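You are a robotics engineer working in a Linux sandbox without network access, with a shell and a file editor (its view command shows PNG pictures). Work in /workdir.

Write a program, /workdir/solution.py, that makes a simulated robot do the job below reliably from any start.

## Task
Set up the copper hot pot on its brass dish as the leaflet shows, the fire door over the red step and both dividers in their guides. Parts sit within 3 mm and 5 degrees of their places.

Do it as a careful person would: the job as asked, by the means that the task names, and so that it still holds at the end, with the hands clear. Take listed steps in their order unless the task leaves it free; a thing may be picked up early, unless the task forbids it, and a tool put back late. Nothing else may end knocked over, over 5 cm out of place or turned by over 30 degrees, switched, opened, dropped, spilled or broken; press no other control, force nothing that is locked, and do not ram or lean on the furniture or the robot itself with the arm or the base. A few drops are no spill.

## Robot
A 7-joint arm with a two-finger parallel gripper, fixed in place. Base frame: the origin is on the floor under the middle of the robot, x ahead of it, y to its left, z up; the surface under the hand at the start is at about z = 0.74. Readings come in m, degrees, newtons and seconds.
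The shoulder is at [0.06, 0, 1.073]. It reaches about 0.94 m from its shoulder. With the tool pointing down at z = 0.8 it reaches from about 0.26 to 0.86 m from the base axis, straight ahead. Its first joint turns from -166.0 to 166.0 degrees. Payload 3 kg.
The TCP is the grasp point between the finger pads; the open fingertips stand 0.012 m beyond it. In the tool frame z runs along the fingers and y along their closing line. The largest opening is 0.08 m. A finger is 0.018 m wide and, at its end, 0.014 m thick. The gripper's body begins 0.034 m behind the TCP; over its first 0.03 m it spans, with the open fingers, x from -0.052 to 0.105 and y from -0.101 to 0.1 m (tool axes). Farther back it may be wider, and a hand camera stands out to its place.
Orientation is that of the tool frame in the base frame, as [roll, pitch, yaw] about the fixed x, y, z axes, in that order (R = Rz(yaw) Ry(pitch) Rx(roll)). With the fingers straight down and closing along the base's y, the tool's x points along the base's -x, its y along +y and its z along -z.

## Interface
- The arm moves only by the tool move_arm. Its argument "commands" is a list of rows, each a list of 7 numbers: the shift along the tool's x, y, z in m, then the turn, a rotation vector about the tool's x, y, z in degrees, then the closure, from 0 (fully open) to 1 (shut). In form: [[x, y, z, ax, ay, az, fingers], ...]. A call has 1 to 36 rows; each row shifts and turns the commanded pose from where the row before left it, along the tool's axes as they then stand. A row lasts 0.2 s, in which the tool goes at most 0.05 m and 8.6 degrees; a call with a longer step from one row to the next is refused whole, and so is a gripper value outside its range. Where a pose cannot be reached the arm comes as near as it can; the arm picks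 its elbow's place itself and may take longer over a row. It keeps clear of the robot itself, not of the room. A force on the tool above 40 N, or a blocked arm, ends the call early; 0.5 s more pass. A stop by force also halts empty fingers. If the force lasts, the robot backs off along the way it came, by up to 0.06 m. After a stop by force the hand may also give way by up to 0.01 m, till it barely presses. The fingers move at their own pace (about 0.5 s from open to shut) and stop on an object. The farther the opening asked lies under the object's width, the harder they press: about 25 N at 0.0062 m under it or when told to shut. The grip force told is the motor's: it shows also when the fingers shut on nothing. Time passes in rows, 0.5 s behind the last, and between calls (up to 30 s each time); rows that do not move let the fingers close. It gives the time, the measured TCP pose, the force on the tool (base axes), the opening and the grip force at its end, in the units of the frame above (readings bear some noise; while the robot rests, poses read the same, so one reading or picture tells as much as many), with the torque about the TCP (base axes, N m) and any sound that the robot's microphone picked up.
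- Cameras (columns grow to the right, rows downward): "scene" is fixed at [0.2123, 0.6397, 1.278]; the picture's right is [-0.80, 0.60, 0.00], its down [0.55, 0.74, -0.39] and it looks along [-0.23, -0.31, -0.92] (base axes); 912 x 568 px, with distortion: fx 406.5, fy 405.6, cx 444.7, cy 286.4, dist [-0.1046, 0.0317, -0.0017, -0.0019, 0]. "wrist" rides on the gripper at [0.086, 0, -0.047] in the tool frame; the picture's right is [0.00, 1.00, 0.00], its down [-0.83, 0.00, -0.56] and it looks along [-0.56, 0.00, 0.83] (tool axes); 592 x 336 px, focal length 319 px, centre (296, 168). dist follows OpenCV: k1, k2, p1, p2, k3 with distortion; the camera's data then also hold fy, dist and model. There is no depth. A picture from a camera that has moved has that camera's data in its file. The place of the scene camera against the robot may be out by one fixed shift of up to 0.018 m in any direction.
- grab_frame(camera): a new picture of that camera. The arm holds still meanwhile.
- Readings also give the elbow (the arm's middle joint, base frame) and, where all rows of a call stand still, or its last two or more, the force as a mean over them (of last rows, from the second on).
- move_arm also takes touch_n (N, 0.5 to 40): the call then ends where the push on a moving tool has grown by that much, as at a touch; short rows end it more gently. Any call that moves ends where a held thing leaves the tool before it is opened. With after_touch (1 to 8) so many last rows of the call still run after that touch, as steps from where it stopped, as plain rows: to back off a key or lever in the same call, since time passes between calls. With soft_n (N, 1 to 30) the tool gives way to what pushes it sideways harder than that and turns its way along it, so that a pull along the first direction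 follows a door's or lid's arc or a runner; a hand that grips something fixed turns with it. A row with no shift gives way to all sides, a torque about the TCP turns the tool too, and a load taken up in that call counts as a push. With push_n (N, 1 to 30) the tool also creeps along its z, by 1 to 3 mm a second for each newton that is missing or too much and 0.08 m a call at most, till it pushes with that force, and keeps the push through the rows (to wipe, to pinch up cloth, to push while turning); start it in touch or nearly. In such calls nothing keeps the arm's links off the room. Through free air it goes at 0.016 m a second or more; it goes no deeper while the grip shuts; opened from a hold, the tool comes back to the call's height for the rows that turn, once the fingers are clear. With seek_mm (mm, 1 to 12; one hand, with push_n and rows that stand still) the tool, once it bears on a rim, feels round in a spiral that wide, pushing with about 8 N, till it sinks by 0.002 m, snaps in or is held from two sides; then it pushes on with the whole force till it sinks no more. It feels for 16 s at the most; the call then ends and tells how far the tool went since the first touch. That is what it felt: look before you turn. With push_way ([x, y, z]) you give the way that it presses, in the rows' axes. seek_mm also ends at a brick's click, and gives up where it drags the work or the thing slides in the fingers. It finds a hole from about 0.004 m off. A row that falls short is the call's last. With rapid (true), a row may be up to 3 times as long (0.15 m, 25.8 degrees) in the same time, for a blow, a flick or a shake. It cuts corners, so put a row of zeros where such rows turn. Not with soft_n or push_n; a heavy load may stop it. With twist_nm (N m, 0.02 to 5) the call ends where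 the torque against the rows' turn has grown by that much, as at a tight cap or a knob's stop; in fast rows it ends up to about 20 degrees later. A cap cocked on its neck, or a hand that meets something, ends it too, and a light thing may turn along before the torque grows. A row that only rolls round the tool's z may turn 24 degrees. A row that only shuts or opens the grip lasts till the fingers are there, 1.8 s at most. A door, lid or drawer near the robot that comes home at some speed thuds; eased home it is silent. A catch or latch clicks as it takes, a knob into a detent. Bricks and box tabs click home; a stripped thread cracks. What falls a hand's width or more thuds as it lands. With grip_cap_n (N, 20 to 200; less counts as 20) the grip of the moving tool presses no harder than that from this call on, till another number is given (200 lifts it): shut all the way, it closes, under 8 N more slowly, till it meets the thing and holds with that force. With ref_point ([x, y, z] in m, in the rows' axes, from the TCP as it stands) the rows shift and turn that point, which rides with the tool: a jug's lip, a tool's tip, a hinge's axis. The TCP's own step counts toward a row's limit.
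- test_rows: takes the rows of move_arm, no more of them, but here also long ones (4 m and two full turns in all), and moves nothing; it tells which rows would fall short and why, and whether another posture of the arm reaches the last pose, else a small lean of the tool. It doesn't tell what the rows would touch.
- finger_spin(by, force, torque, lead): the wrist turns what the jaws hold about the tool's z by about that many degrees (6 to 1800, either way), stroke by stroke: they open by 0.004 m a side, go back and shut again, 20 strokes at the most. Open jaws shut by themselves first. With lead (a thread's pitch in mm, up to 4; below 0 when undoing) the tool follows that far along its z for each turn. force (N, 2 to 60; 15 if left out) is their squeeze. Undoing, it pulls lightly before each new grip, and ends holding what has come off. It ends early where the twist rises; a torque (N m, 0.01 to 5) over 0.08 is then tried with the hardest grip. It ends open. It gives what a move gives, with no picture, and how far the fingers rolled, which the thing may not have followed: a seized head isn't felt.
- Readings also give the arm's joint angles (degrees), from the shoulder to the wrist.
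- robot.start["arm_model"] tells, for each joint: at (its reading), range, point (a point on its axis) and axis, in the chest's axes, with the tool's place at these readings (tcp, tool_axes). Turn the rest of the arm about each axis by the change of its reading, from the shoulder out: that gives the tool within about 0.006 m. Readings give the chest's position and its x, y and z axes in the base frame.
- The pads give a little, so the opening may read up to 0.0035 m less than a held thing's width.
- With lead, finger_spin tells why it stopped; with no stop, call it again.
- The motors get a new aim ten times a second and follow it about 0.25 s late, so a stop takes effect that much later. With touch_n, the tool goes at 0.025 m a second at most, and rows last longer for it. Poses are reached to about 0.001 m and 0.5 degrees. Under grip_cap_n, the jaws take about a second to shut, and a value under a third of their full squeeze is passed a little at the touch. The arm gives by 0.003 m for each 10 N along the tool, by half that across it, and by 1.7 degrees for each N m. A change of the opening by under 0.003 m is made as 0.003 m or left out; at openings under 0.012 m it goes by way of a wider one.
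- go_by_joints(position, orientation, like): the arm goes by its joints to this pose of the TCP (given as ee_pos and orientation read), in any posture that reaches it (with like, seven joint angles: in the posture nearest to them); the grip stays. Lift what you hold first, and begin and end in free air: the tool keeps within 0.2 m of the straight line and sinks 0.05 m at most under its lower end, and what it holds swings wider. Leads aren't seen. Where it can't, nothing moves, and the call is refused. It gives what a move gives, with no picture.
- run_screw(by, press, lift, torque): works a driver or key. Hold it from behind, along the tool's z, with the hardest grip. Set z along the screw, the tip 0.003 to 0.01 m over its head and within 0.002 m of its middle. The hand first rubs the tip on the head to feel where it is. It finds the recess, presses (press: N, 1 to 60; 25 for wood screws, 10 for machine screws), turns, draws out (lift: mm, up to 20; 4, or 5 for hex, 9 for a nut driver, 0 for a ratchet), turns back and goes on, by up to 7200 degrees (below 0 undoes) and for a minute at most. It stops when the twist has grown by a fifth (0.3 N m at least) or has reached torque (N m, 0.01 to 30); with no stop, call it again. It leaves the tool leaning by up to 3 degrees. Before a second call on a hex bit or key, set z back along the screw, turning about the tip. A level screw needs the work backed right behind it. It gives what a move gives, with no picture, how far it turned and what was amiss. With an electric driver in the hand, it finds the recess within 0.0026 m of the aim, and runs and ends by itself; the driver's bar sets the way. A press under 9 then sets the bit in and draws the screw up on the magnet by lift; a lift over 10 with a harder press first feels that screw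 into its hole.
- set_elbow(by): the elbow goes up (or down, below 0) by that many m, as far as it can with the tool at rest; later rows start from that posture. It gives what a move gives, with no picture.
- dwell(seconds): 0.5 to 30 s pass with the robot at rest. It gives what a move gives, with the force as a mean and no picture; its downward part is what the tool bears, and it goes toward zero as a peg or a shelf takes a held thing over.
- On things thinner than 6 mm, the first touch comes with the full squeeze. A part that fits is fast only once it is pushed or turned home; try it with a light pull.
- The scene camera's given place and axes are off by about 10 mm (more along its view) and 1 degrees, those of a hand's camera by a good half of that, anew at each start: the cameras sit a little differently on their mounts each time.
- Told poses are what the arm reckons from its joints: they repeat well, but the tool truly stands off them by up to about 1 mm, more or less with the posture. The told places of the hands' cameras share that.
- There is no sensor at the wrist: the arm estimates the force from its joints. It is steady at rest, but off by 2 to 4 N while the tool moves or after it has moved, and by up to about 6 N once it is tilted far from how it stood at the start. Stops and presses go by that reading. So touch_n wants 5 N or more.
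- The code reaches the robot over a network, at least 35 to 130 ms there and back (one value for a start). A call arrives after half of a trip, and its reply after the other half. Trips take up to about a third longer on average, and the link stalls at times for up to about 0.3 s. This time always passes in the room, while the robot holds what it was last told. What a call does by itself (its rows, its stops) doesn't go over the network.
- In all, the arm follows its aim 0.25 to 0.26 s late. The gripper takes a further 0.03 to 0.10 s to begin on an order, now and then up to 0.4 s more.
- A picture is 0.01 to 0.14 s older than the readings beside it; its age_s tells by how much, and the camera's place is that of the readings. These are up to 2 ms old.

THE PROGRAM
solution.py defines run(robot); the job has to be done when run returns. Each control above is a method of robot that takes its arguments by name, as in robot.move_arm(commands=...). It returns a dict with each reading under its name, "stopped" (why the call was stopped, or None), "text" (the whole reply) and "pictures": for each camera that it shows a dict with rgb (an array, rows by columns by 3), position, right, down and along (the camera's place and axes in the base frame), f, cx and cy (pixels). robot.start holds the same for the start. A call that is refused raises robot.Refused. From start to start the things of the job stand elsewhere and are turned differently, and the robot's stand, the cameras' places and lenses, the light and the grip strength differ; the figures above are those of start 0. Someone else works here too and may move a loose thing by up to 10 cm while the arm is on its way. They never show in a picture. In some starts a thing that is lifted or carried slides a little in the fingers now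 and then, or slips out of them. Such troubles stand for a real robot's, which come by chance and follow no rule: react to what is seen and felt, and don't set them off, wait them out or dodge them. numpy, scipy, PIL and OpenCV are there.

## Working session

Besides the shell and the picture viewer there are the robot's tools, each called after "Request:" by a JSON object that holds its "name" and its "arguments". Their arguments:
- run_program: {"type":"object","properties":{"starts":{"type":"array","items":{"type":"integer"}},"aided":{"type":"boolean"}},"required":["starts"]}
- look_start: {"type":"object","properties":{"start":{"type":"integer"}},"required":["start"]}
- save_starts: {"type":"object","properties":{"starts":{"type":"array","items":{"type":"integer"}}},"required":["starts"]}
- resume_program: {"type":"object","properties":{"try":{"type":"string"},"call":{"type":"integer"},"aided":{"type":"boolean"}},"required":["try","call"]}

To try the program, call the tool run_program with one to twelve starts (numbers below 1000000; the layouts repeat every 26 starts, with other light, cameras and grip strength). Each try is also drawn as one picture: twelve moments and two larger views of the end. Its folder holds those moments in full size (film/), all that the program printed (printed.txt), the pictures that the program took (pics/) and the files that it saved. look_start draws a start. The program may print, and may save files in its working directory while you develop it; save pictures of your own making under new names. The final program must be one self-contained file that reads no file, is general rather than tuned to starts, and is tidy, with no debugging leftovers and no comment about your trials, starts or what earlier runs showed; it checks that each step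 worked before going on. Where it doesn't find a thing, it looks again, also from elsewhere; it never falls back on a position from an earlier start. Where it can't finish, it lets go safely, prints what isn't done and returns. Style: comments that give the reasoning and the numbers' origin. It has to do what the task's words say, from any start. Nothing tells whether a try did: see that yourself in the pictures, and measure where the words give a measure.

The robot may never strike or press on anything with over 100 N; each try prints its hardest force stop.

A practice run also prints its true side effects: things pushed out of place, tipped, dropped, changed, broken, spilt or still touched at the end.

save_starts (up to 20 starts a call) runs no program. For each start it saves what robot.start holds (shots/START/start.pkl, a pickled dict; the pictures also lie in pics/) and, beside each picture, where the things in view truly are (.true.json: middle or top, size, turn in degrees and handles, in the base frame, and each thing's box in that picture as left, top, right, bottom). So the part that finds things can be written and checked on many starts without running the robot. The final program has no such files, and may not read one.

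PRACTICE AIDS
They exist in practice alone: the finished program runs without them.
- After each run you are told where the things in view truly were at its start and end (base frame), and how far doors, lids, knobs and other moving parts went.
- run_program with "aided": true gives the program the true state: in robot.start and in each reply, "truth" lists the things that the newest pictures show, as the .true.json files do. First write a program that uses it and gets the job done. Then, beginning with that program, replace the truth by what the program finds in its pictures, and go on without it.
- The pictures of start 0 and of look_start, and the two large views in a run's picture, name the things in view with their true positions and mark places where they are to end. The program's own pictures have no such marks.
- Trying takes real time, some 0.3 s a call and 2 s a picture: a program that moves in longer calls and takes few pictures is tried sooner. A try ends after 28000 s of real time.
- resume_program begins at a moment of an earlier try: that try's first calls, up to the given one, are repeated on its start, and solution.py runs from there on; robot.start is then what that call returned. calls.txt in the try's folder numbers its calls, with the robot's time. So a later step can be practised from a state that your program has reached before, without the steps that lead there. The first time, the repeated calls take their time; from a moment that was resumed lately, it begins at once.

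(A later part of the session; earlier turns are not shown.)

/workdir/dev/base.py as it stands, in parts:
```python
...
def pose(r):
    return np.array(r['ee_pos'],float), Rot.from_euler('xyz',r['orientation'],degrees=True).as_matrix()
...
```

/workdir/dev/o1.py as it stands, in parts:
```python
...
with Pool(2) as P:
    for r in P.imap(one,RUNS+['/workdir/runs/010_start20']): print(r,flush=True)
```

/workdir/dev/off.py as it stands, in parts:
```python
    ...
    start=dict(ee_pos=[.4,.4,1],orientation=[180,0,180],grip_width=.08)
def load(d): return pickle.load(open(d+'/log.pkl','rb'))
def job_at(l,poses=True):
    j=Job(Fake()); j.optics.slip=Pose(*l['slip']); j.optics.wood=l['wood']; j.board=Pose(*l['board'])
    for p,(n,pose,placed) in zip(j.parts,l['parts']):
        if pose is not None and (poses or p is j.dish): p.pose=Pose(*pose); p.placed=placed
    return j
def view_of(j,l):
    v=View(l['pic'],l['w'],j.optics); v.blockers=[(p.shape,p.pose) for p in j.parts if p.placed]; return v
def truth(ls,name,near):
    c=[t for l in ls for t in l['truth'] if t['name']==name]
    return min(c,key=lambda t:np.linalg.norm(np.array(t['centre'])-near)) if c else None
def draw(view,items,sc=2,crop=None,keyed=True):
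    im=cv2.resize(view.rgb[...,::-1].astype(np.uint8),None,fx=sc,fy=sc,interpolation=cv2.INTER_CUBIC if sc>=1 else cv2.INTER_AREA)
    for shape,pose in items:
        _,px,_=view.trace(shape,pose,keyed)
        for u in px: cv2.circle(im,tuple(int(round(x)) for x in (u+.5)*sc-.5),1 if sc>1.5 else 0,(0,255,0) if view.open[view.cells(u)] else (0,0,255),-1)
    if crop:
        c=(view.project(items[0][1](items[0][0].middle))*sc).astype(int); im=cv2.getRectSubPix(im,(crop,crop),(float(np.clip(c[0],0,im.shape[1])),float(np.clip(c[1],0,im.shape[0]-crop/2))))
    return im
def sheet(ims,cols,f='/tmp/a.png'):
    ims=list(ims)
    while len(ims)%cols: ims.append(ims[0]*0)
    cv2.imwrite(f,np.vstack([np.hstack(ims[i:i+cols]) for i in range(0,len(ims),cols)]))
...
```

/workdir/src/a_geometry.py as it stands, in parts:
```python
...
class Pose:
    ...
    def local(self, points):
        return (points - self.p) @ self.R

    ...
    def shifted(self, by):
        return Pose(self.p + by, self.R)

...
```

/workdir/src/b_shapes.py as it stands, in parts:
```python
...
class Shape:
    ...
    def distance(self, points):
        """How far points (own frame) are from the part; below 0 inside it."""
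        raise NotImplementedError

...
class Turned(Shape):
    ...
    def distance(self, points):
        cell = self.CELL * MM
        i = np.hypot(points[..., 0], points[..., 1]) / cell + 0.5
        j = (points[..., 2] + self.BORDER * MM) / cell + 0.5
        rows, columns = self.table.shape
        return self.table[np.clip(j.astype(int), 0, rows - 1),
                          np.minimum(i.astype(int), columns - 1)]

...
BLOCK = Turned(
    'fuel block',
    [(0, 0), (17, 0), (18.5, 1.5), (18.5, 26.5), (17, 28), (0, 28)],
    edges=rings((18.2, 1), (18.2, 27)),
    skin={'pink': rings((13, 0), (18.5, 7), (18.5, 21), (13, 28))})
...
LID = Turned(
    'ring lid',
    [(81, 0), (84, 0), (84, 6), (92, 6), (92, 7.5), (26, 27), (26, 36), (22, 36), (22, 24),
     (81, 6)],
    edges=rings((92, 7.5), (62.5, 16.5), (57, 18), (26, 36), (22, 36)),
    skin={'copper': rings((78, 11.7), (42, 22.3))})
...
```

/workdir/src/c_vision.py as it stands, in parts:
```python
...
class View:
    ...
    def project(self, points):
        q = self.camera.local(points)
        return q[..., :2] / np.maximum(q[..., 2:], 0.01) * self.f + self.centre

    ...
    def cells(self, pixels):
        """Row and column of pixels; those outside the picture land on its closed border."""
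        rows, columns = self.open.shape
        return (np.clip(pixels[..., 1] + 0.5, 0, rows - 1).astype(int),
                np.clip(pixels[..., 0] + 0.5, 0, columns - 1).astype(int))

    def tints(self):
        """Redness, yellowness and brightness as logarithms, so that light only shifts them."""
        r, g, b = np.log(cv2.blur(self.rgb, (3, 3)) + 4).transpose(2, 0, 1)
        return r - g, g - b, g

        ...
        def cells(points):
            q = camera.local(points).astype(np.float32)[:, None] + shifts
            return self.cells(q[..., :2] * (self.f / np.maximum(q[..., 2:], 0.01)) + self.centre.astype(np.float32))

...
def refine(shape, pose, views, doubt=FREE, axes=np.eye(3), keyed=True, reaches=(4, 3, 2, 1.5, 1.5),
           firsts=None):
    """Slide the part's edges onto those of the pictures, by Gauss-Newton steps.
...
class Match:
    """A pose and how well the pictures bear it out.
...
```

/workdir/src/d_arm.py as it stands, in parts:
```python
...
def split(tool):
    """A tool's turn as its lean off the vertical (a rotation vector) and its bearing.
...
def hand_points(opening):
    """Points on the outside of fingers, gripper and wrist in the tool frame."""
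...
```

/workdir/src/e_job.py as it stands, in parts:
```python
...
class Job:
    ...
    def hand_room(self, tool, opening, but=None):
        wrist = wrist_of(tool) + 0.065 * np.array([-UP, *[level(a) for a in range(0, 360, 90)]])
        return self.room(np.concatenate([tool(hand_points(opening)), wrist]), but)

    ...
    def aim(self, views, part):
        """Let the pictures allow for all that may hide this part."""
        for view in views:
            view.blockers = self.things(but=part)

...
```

Request:
{"name": "run_program", "arguments": {"starts": [65,62,70], "aided": true}}

```text
start 65: the program ran to its end; ended at 547 s after 259 calls; force stops 0; side effects: none; picture: runs/014_start65/film.png
truly, at the start (base frame, m): fuel holder middle [0.018, 0.59, 0.763], turned 8.0 degrees; fuel block middle [0.095, 0.52, 0.766], turned -74.0 degrees; burner ring middle [0.201, 0.52, 0.765], turned -124.0 degrees; fire stand middle [-0.096, 0.567, 0.783], turned 0.0 degrees; copper pot middle [-0.02, 0.741, 0.803], turned 0.0 degrees; broth divider middle [0.442, 0.56, 0.774], turned 0.0 degrees; broth divider middle [0.522, 0.56, 0.774], turned 0.0 degrees; ring lid middle [0.468, 0.784, 0.77], turned -123.0 degrees; flue pipe middle [0.403, 0.546, 0.783], turned -84.0 degrees; damper cap middle [0.286, 0.518, 0.766], turned -32.0 degrees; bamboo board middle [0.212, 0.675, 0.752], turned 0.0 degrees; brass dish middle [0.212, 0.72, 0.76], turned 0.0 degrees
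truly, at the end (base frame, m): burner ring middle [0.211, 0.72, 0.784], turned -109.0 degrees; copper pot middle [0.211, 0.719, 0.862], turned 0.0 degrees; broth divider middle [0.211, 0.666, 0.845], turned 0.0 degrees; broth divider middle [0.211, 0.774, 0.845], turned 0.0 degrees; ring lid middle [0.468, 0.784, 0.77], turned -123.0 degrees; flue pipe middle [0.403, 0.546, 0.783], turned -84.0 degrees; damper cap middle [0.286, 0.518, 0.766], turned -32.0 degrees; brass dish middle [0.212, 0.72, 0.76], turned 0.0 degrees; bamboo board middle [0.212, 0.675, 0.752], turned 0.0 degrees; yellow t-shirt middle [0.712, 0.866, 0.752], its own corners (two of the hem, then the upper outer ends) [[0.641, 0.741, 0.742], [0.638, 0.754, 0.752], [0.722, 0.842, 0.756], [0.738, 0.847, 0.745]], the middle of its top edge [0.783, 0.768, 0.749], 25% lying open
fuel holder: the fingers met something on their way down
ring lid: it is no longer where it was
ring lid: it is no longer where it was
ring lid: it is no longer where it was
ring lid: it is no longer where it was
ring lid: it is no longer where it was
ring lid: it is no longer where it was
ring lid: it is no longer where it was
ring lid: it is no longer where it was
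Not done: the ring lid could not be put in its place
cpu 66 s, 99 pictures

start 62: the program ran to its end; ended at 130 s after 49 calls; force stops 0; side effects: none; picture: runs/014_start62/film.png
truly, at the start (base frame, m): fuel holder middle [0.295, 0.49, 0.763], turned -45.0 degrees; fuel block middle [0.41, 0.262, 0.758], turned -46.0 degrees; burner ring middle [0.369, 0.351, 0.765], turned -45.0 degrees; fire stand middle [0.179, 0.592, 0.781], turned -167.0 degrees; copper pot middle [0.404, 0.644, 0.803], turned -45.0 degrees; broth divider middle [0.602, 0.19, 0.774], turned -45.0 degrees; broth divider middle [0.659, 0.133, 0.774], turned -45.0 degrees; ring lid middle [0.759, 0.271, 0.77], turned -15.0 degrees; flue pipe middle [0.527, 0.233, 0.783], turned 80.0 degrees; damper cap middle [0.503, 0.326, 0.766], turned -114.0 degrees; bamboo board middle [0.521, 0.433, 0.752], turned -45.0 degrees; brass dish middle [0.553, 0.465, 0.76], turned -45.0 degrees
truly, at the end (base frame, m): fuel holder middle [0.552, 0.465, 0.768], turned -74.0 degrees; fuel block middle [0.41, 0.262, 0.758], turned -46.0 degrees; burner ring middle [0.369, 0.351, 0.765], turned -45.0 degrees; fire stand middle [0.179, 0.592, 0.781], turned -167.0 degrees; copper pot middle [0.404, 0.644, 0.803], turned -45.0 degrees; broth divider middle [0.602, 0.19, 0.774], turned -45.0 degrees; broth divider middle [0.659, 0.133, 0.774], turned -45.0 degrees; ring lid middle [0.759, 0.271, 0.77], turned -15.0 degrees; flue pipe middle [0.527, 0.233, 0.783], turned 80.0 degrees; damper cap middle [0.503, 0.326, 0.766], turned -114.0 degrees; bamboo board middle [0.521, 0.433, 0.752], turned -45.0 degrees; brass dish middle [0.553, 0.465, 0.76], turned -45.0 degrees
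fuel block: it is no longer where it was
fuel block: the arm fell short of its goal
Not done: the arm fell short of its goal
cpu 66 s, 19 pictures

start 70: the program ran to its end; ended at 538 s after 221 calls; force stops 0; side effects: none; picture: runs/014_start70/film.png
truly, at the start (base frame, m): fuel holder middle [0.06, 0.627, 0.763], turned -62.0 degrees; fuel block middle [0.051, 0.541, 0.76], turned 176.0 degrees; burner ring middle [0.173, 0.56, 0.765], turned -153.0 degrees; fire stand middle [-0.096, 0.617, 0.783], turned 0.0 degrees; copper pot middle [-0.02, 0.791, 0.803], turned 0.0 degrees; broth divider middle [0.442, 0.61, 0.774], turned 0.0 degrees; broth divider middle [0.522, 0.61, 0.774], turned 0.0 degrees; ring lid middle [0.474, 0.771, 0.77], turned 73.0 degrees; flue pipe middle [0.389, 0.609, 0.783], turned -138.0 degrees; damper cap middle [0.284, 0.629, 0.766], turned 97.0 degrees; bamboo board middle [0.212, 0.725, 0.752], turned 0.0 degrees; brass dish middle [0.212, 0.77, 0.76], turned 0.0 degrees
truly, at the end (base frame, m): fuel holder middle [0.212, 0.77, 0.768], turned -76.0 degrees; fuel block middle [0.213, 0.772, 0.775], turned 175.0 degrees; fire stand middle [-0.096, 0.617, 0.783], turned 0.0 degrees; copper pot middle [-0.02, 0.791, 0.803], turned 0.0 degrees; broth divider middle [0.442, 0.61, 0.774], turned 0.0 degrees; broth divider middle [0.522, 0.61, 0.774], turned 0.0 degrees; ring lid middle [0.474, 0.771, 0.77], turned 73.0 degrees; flue pipe middle [0.389, 0.609, 0.783], turned -138.0 degrees; damper cap middle [0.284, 0.629, 0.766], turned 97.0 degrees; bamboo board middle [0.212, 0.725, 0.752], turned 0.0 degrees; brass dish middle [0.212, 0.77, 0.76], turned 0.0 degrees
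fuel block: it is nowhere to be seen
fuel block: it is nowhere to be seen
fuel block: it is nowhere to be seen
fuel block: it is nowhere to be seen
fuel block: it is nowhere to be seen
fuel block: it is nowhere to be seen
fuel block: it is nowhere to be seen
Not done: the fuel block could not be put in its place
cpu 162 s, 100 pictures
```

```bash
cd /workdir && cut -c1-140 runs/014_start65/full.txt | head -88; sed -n 1,30p runs/014_start62/full.txt | cut -c1-140;  sed -n 10,24p runs/014_start70/full.txt | cut -c1-140
```

```text
   calib    brass dish    err [-1.1 -0.5 -1.3] tilt 0.0/0 yaw 0.1/0.0
   slip [-1.1  1.8  3.7] [ 0.5 -0.2  0.1]
   board [209.9 672.2 739.7] 0.0 missing []
== fuel holder  call 18 pic 9 t=38
   locate   fuel holder   err [-0.9 -0.5 -0.7] tilt 1.3/0 e0.69 c1.00 s1.00
fuel holder: the fingers met something on their way down
   locate   fuel holder   err [-0.8 -0.5 -0.7] tilt 1.2/0 e0.69 c1.00 s1.00
   hold0    fuel holder   err [-1.   0.3 -0.9] tilt 1.3/1
   hold     fuel holder   err [-1.   0.3 -0.6] tilt 1.1/1 e0.56 c1.00 s0.46
   hold0    fuel holder   err [-0.9  0.1 -1.4] tilt 0.1/2
   hold     fuel holder   err [-1.2  1.3 -2. ] tilt 0.2/2 e0.60 c0.97 s0.46
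   seat: touched True gap 1.1 short 0 lean 0 bearing 27 [-0.4, -3.1, 2.3]
   locate   fuel holder   err [-1.1 -0.2 -0.7] tilt 1.2/0 e0.72 c1.00 s1.00
   off place [-1.  -0.7  0.6] seated True true rel dish [-1. -1.  5.]
== fuel block  call 48 pic 19 t=108
   locate   fuel block    err [-0.9 -0.5 -1.3] tilt 0.7/0 e0.70 c0.99 s0.99
   hold0    fuel block    err [-0.5 -0.6 -1.7] tilt 1.0/0
   hold     fuel block    err [-0.9  0.4 -2.2] tilt 6.0/0 e0.70 c0.99 s0.43
   hold0    fuel block    err [-1.3 -0.4 -2. ] tilt 0.1/1
   hold     fuel block    err [-1.7  0.7 -2.5] tilt 7.3/1 e0.76 c0.93 s0.43
   seat: touched False gap 4.1 short 4 lean 0 bearing 27 [-1.3, -2.3, 0.7]
   locate   fuel block    err [-1.4 -0.8 -1.1] tilt 1.6/0 e0.69 c0.96 s0.99
   off place [-0.8 -1.1  0.1] seated True true rel dish [-1. -1.  9.]
== burner ring  call 69 pic 26 t=148
   locate   burner ring   err [-1.1 -0.2 -1.2] tilt 0.1/0 e0.61 c0.88 s1.00
   hold0    burner ring   err [-0.8  0.1 -1.6] tilt 0.3/1
   hold     burner ring   err [-1.   0.7 -1.4] tilt 0.8/1 e0.73 c0.70 s0.42
   hold0    burner ring   err [-0.4  0.5 -2.2] tilt 0.5/1
   hold     burner ring   err [-0.7  1.  -2. ] tilt 1.4/1 e0.80 c0.75 s0.42
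   seat: touched False gap -0.8 short 0 lean 0 bearing 27 [0.8, -3.8, 3.5]
   locate   burner ring   err [-1.5 -0.  -1.3] tilt 0.2/0 e0.68 c0.67 s1.00
   off place [-0.9  0.7 -0.6] seated True true rel dish [-1.  0. 19.]
== fire stand  call 90 pic 33 t=189
   locate   fire stand    err [-1.  -0.7 -0.8] tilt 0.3/0 yaw -0.5/0.0 e0.60 c0.90 s1.00
   hold0    fire stand    err [-1.3 -0.1 -1.4] tilt 0.4/0 yaw -0.4/1.0
   hold     fire stand    err [-0.7 -0.9 -0.7] tilt 0.2/0 yaw -0.4/1.0 e0.53 c0.88 s0.34
   hold0    fire stand    err [-1.2  0.3 -0.7] tilt 0.1/0 yaw -0.2/1.0
   hold     fire stand    err [-1.5  1.2 -1.5] tilt 0.6/0 yaw -0.2/1.0 e0.48 c0.97 s0.34
   seat: touched True gap 0.7 short 0 lean 0 bearing 45 [-1.1, -3.1, -0.8]
   locate   fire stand    err [-1.4 -0.4 -0.9] tilt 0.3/0 yaw 0.2/2.0 e0.66 c0.89 s1.00
   off place [ 0.7 -1.   0.4] seated True true rel dish [ 1. -1.  5.]
== copper pot  call 111 pic 40 t=232
   locate   copper pot    err [-1.1 -0.9 -1. ] tilt 0.1/0 yaw 0.1/0.0 e0.80 c0.85 s1.00
   hold0    copper pot    err [-1.1  0.3 -1.2] tilt 0.2/0 yaw 0.1/0.0
   hold     copper pot    err [-1.1 -0.1 -0.8] tilt 0.1/0 yaw 0.1/0.0 e0.69 c0.92 s0.35
   hold0    copper pot    err [-0.6  0.5 -1.4] tilt 0.2/0 yaw 0.1/0.0
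   hold     copper pot    err [-0.6  0.1 -1. ] tilt 0.1/0 yaw 0.1/0.0 e0.67 c0.92 s0.35
   seat: touched True gap 0.1 short 0 lean 0 bearing 42 [-0.6, -1.9, -4.3]
   locate   copper pot    err [-0.7 -0.3 -1. ] tilt 0.1/0 yaw 0.0/0.0 e0.79 c0.86 s1.00
   off place [-0.9 -0.6 -0.1] seated True true rel dish [-1. -1. 59.]
== broth divider  call 132 pic 47 t=281
   locate   broth divider err [-1.2 -0.  -1.1] tilt 0.5/0 yaw -0.1/0.0 e0.70 c1.00 s0.99
   hold0    broth divider err [-1.6 -0.2 -1.6] tilt 0.2/1 yaw 0.2/0.0
   hold     broth divider err [-1.3 -1.3 -0.3] tilt 5.3/1 yaw 0.3/0.0 e0.59 c0.88 s0.65
   hold0    broth divider err [-0.5 -0.3 -1.9] tilt 0.4/1 yaw -0.2/0.0
   hold     broth divider err [ -0.9   4.7 -12.7] tilt 7.9/1 yaw -0.2/0.0 e0.77 c0.90 s0.69
   seat: touched False gap 9.3 short 10 lean 8 bearing 13 [-0.4, -3.1, -0.3]
   locate   broth divider err [-1.  -0.6 -1.2] tilt 0.2/0 yaw -0.0/0.0 e0.70 c0.94 s0.99
   off place [-0.7  0.2 -0.2] seated True true rel dish [ -1. -54.  71.]
== broth divider  call 153 pic 54 t=329
   locate   broth divider err [-1.   0.  -1.5] tilt 0.3/0 yaw -0.1/0.0 e0.70 c0.99 s0.99
   hold0    broth divider err [-0.7  0.1 -1.9] tilt 0.6/0 yaw -0.2/0.0
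   hold     broth divider err [-0.9  6.8 -3.1] tilt 3.5/0 yaw -0.2/0.0 e0.63 c0.50 s0.48
   hold0    broth divider err [-1.2 -0.6 -2.4] tilt 0.1/0 yaw 0.2/0.0
   hold     broth divider err [-1.6  6.1  4.4] tilt 7.9/0 yaw 0.2/0.0 e0.63 c0.50 s0.40
   seat: touched False gap -0.4 short 0 lean 0 bearing 11 [-0.7, -2.6, 6.0]
   locate   broth divider err [-0.8 -0.3 -1.2] tilt 0.3/0 yaw 0.2/0.0 e0.75 c0.94 s0.99
   off place [-0.4  0.5 -0.3] seated True true rel dish [-1. 54. 71.]
== ring lid  call 175 pic 61 t=377
   locate   ring lid      err [-1.  -0.3 -0.7] tilt 0.3/0 e0.87 c0.94 s1.00
ring lid: it is no longer where it was
   seek, call 182 pic 64
   seek     ring lid      err [-1.1 -0.4 -0.7] tilt 0.2/0
   locate   ring lid      err [-1.2 -0.3 -1. ] tilt 0.3/0 e0.85 c0.96 s1.00
ring lid: it is no longer where it was
   seek, call 193 pic 69
   seek     ring lid      err [-1.  -0.3 -0.5] tilt 0.2/0
   locate   ring lid      err [-1.1 -0.2 -0.8] tilt 0.3/0 e0.87 c0.94 s1.00
ring lid: it is no longer where it was
   seek, call 204 pic 74
   seek     ring lid      err [-1.3 -0.4 -0.5] tilt 0.2/0
   locate   ring lid      err [-1.2 -0.2 -0.7] tilt 0.3/0 e0.87 c0.97 s1.00
ring lid: it is no longer where it was
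   seek, call 215 pic 79
   seek     ring lid      err [-1.1 -0.5 -0.8] tilt 0.2/0
   locate   ring lid      err [-1.1 -0.2 -0.7] tilt 0.3/0 e0.87 c0.96 s1.00
ring lid: it is no longer where it was
   seek, call 226 pic 84
   calib    brass dish    err [-1.1  0.2 -1.3] tilt 0.0/0 yaw -44.6/-45.0
   slip [ 2.9 -8.5 14.9] [-0.  -0.4 -0.1]
   board [519.2 431.9 739.7] -44.9 missing []
== fuel holder  call 18 pic 9 t=36
   locate   fuel holder   err [-1.1 -0.3 -0.8] tilt 1.4/0 e0.59 c1.00 s1.00
   hold0    fuel holder   err [-0.6 -0.3 -1. ] tilt 1.3/0
   hold     fuel holder   err [-0.8 -1.4  1.1] tilt 1.6/0 e0.51 c0.50 s0.19
   hold0    fuel holder   err [-0.4 -0.  -1.5] tilt 0.4/1
   hold     fuel holder   err [-1.  -0.7  0.6] tilt 1.2/1 e0.59 c0.50 s0.19
   seat: touched True gap 0.6 short 0 lean 0 bearing 17 [-0.2, 1.6, 1.3]
   locate   fuel holder   err [-1.   0.3 -0.8] tilt 1.1/0 e0.58 c1.00 s1.00
   off place [-0.7 -0.5  0.5] seated True true rel dish [-0.7 -0.7  5. ]
== fuel block  call 39 pic 16 t=103
   locate   fuel block    err [-1.3 -0.3 -0.8] tilt 87.0/90 e0.57 c0.99 s0.99
fuel block: it is no longer where it was
   seek, call 47 pic 19
fuel block: the arm fell short of its goal
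Not done: the arm fell short of its goal
   seat: touched True gap 0.1 short 0 lean 0 bearing 27 [-1.9, 0.9, 1.0]
   locate   fuel holder   err [ 0.4  0.2 -0.4] tilt 1.2/0 e0.69 c1.00 s1.00
   off place [-0.2 -0.1  0.3] seated True true rel dish [0. 0. 5.]
== fuel block  call 39 pic 16 t=89
   locate   fuel block    err [ 0.1  1.3 -0.4] tilt 28.1/29 e0.69 c0.57 s0.99
   hold0    fuel block    err [ 0.7  1.2 -0.5] tilt 28.4/29
   hold     fuel block    err [-1.2 11.7 -3.8] tilt 24.8/29 e0.54 c1.00 s0.53
   hold0    fuel block    err [ 0.5  0.3 -0.8] tilt 0.1/2
   hold     fuel block    err [-0.2  2.7 -3.4] tilt 5.9/2 e0.64 c0.96 s0.47
   seat: touched False gap 4.1 short 4 lean 0 bearing 26 [-2.5, -0.1, -0.5]
   seek, call 60 pic 23
   seek fuel block NONE
fuel block: it is nowhere to be seen
   seek, call 83 pic 34
   seek fuel block NONE
```

```bash
cd /workdir && cat > dev/m.py <<'E'
# m.py cols scale run:ids run:ids ...
import pickle,cv2,numpy as np,sys,glob
cols=int(sys.argv[1]); sc=float(sys.argv[2]); ims=[]
for a in sys.argv[3:]:
    r,ids=a.split(':'); d=sorted(glob.glob('/workdir/runs/*start'+r))[-1] if '_' not in r else '/workdir/runs/'+r
    log=pickle.load(open(d+'/log.pkl','rb'))
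    for i in map(int,ids.split(',')):
        e=log[i]; im=cv2.resize(e['pic']['rgb'][...,::-1],None,fx=sc,fy=sc,interpolation=cv2.INTER_AREA if sc<1 else cv2.INTER_CUBIC).copy()
        cv2.putText(im,'%s:%d %s'%(r,i,e['name']),(3,14),0,.5,(0,0,255)); ims.append(im)
while len(ims)%cols: ims.append(ims[0]*0)
cv2.imwrite('/tmp/a.png',np.vstack([np.hstack(ims[i:i+cols]) for i in range(0,len(ims),cols)]))
E
python3 dev/m.py 3 0.8 65:11,63,58,59 62:12,18 70:16,17,19,21,22,23
python3 - <<'E'
import pickle,numpy as np
for d,a,b in (('014_start65',20,30),('014_start62',40,60)):
    E=pickle.load(open('/workdir/runs/%s/events.pkl'%d,'rb'))
    for e in E:
        if a<=e[0]<=b: print(e[0],round(e[1],1),e[2],e[3],(e[4] or '')[:60],e[5],e[6],e[7],e[8])
E
```

```text
21 58.6 [0.0082, 0.5828, 0.8597] 0.0801  [-0.8, -1.1, -1.5] [78.2, 25.1, 16.9, 119.5, -11.7, 36.9, 67.8] 18 travel
23 65.0 [0.0177, 0.5885, 0.8179] 0.066  [-2.8, -2.6, 0.1] [58.8, 36.0, 34.9, 117.1, -33.6, 36.1, -33.9] 19 travel
25 66.4 [0.0175, 0.5889, 0.8029] 0.066  [-1.7, -2.2, 1.0] [59.4, 37.8, 33.7, 116.9, -34.9, 34.0, -33.3] 3 pick_up
26 69.2 [0.0168, 0.5902, 0.779] 0.066 stopped in row 10: the force on the tool changed by as much  [-3.2, -4.1, -0.2] [61.8, 40.6, 30.9, 115.8, -37.5, 31.9, -31.0] 10 pick_up
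27 71.0 [0.0174, 0.5897, 0.8189] 0.066  [-1.9, -1.1, -1.0] [58.4, 36.2, 35.2, 117.0, -33.3, 36.0, -34.0] 6 recover
28 72.6 [0.0263, 0.5826, 0.8586] 0.0801  [-2.5, -2.3, -1.5] [55.8, 30.3, 37.9, 118.8, -28.5, 40.3, -32.7] 5 travel
30 76.9 [0.0071, 0.5829, 0.8582] 0.0801  [0.1, -1.9, -0.2] [76.4, 25.5, 18.8, 119.6, -13.6, 36.7, 69.3] 18 travel
40 108.1 [0.4104, 0.2528, 0.8516] 0.08  [0.3, -0.1, 0.7] [-5.2, 8.1, 38.8, 150.2, -13.1, 24.0, -54.7] 18 travel
42 112.3 [0.4004, 0.2632, 0.8499] 0.08  [0.9, 0.6, -0.3] [10.7, 7.0, 25.6, 150.6, -7.5, 23.3, 52.7] 18 travel
44 122.9 [0.3738, 0.2289, 0.8212] 0.055  [1.7, -0.2, 0.2] [-57.8, 42.9, 69.4, 156.8, -163.3, 28.3, -49.1] 36 travel
45 124.6 [0.3718, 0.2263, 0.7892] 0.055  [1.8, 0.1, 0.0] [-86.7, 95.1, 50.3, 159.9, -163.4, 45.9, -130.1] 5 travel
47 126.4 [0.371, 0.2264, 0.8286] 0.055  [2.8, 0.2, -2.2] [-83.5, 85.9, 60.0, 163.3, -156.9, 44.7, -122.0] 6 recover
48 129.2 [0.3727, 0.2173, 0.8741] 0.08  [1.0, -0.2, -1.0] [-85.5, 91.1, 76.4, 167.4, -125.4, 63.8, -92.4] 32 travel
49 130.0 [0.3727, 0.2173, 0.874] 0.08  [1.1, -0.3, -0.9] [-85.5, 91.1, 76.4, 167.4, -125.5, 63.7, -92.4] 6 recover
```

View /tmp/a.png

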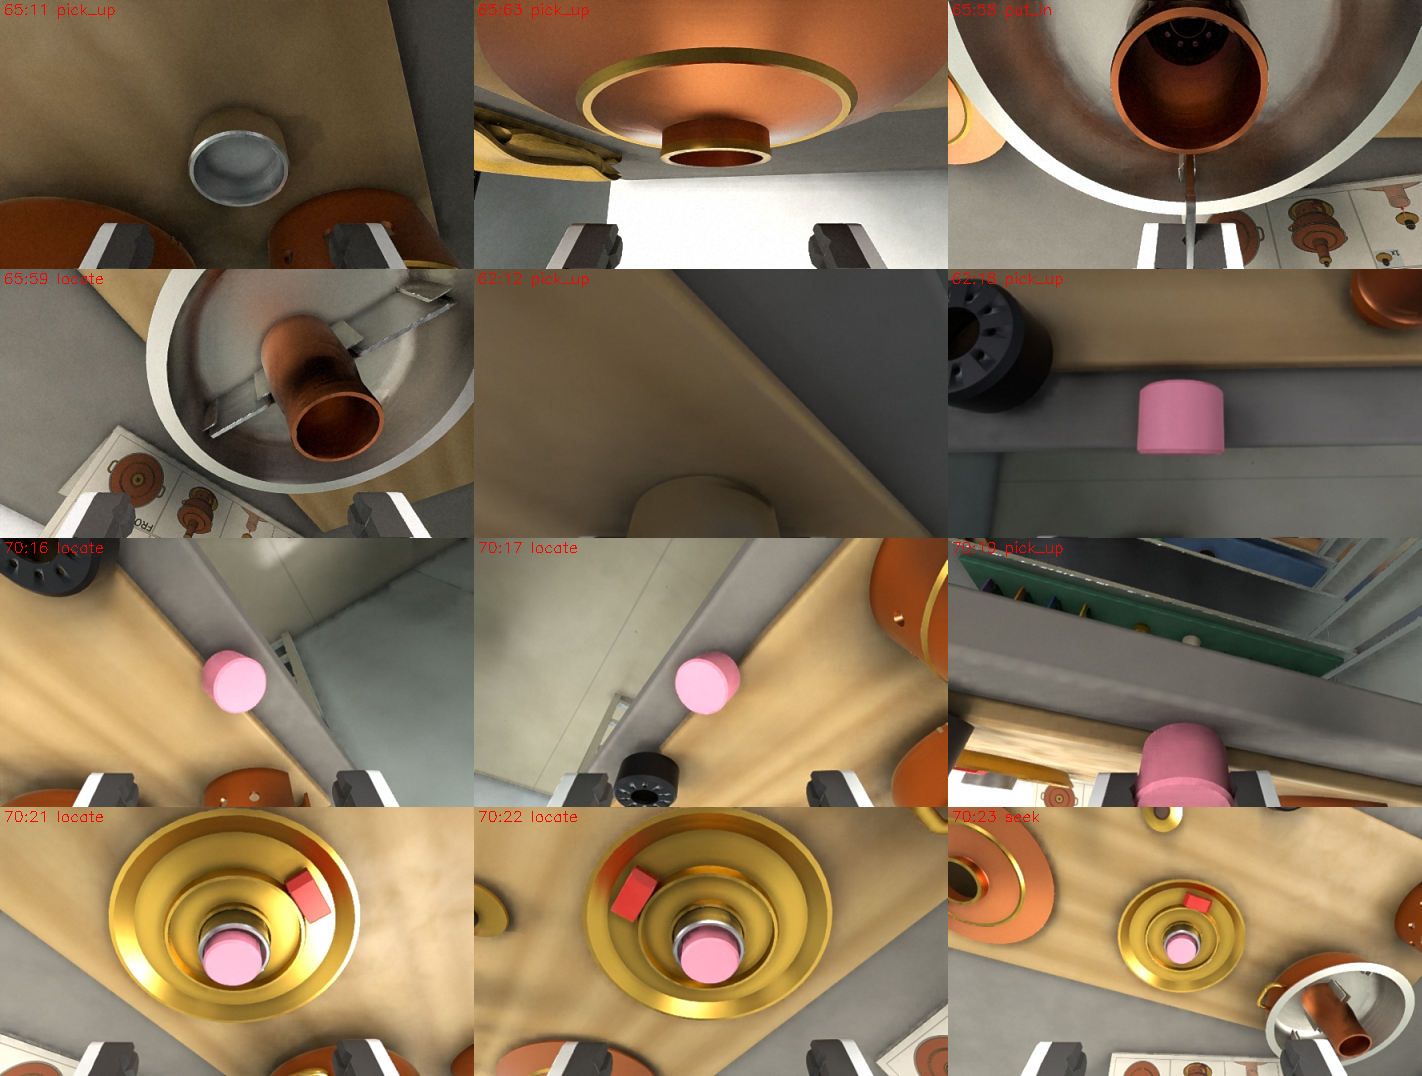

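```bash
cd /workdir && python3 - <<'E'
exec(open('/workdir/dev/off.py').read())
L=load('runs/014_start65')
for i in (11,14):
    l=L[i]; j=job_at(l); v=view_of(j,l); p=j.parts[1]
    tool=v.tool.shifted(0.045*v.tool.axis)
    print(i,l['name'],split(tool),j.hand_room(tool,.066,p), j.parts[4].middle*1000,truth(L[6:9],'fire stand',0)['centre'])
    for q in j.parts[2:]:
        d=q.shape.distance(q.pose.local(tool(hand_points(.066)))); 
        if d.min()<.02: print('  ',q.name,d.min(),hand_points(.066)[d.argmin()]*1000)
l=L[63]; j=job_at(l); v=view_of(j,l); p=j.parts[8]; j.aim([v],p)
m=Match(LID,refine(LID,p.pose,[v],(0.003, 0.003, 0.001, 1, 1, 1)),[v]); print(m.edges,m.colour,m.seen,(m.pose.p-p.pose.p)*1000,split(v.tool))
ims=[draw(v,[(LID,p.pose)],1.2)]
L=load('runs/014_start62')
for i in (16,17): ims.append(draw(view_of(job_at(L[i]),L[i]),[],1.2))
L=load('runs/014_start70'); l=L[21]; j=job_at(l); v=view_of(j,l); c=v.cells(v.project(j.parts[2].pose([0,0,.028]))); print(v.rgb[c],[t[c] for t in v.tints()],j.optics.wood)
ims.append(draw(v,[(BLOCK,j.parts[2].pose)],1.2))
sheet(ims,2)
import pickle
s=pickle.load(open('shots/0/start.pkl','rb')); print(s['arm_model'])
E
```

```text
11 pick_up (array([0., 0., 0.]), np.float64(55.85004919828992)) 0.0037500001 [-96.7 566.1 782.5] [-0.096, 0.567, 0.783]
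   fire stand 0.0111461235 [-24.   70.7 -48. ]
   copper pot 0.0037500001 [ -18. -101.  -34.]
14 pick_up (array([0., 0., 0.]), np.float64(55.79352909337018)) 0.0037500001 [-96.7 566.1 782.5] [-0.096, 0.567, 0.783]
   fire stand 0.011846124 [-24.   80.8 -48. ]
   copper pot 0.0037500001 [ -18. -101.  -34.]
0.7311795276268027 0.4101317875683308 0.9215686274509803 [-0.2 -0.  -0.1] (array([ 0.7, -0.2,  0. ]), np.float64(12.744419348997354))
[255. 198. 220.] [np.float32(0.24904537), np.float32(-0.102600574), np.float32(5.306065)] (np.float64(0.185), np.float64(0.39499999999999996))
{'at': [69.21, -5.41, 21.73, 130.36, 2.44, 54.7, 89.44], 'range': [[-164.0, 164.0], [-99.0, 99.0], [-164.0, 164.0], [6.0, 174.0], [-164.0, 164.0], [-33.0, 179.0], [-209.0, 119.0]], 'point': [[0.06, 0.0, 0.0], [0.06, 0.0, 0.0], [0.0494, -0.0279, 0.3146], [0.0479, 0.0543, 0.3218], [0.048, 0.4153, 0.1672], [0.048, 0.4153, 0.1672], [0.0489, 0.5033, 0.0601]], 'axis': [[0.0, 0.0, 1.0], [-0.9349, 0.3549, 0.0], [-0.0335, -0.0882, 0.9955], [-0.9993, -0.0149, -0.0349], [0.008, 0.816, -0.578], [-1.0, 0.0097, -0.0002], [0.0002, -0.0001, -1.0]], 'slides': [False, False, False, False, False, False, False], 'tcp': [0.0489, 0.5033, -0.0399], 'tool_axes': [[-1.0, -0.0002, -0.0002], [-0.0002, 1.0, -0.0001], [0.0002, -0.0001, -1.0]]}
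```

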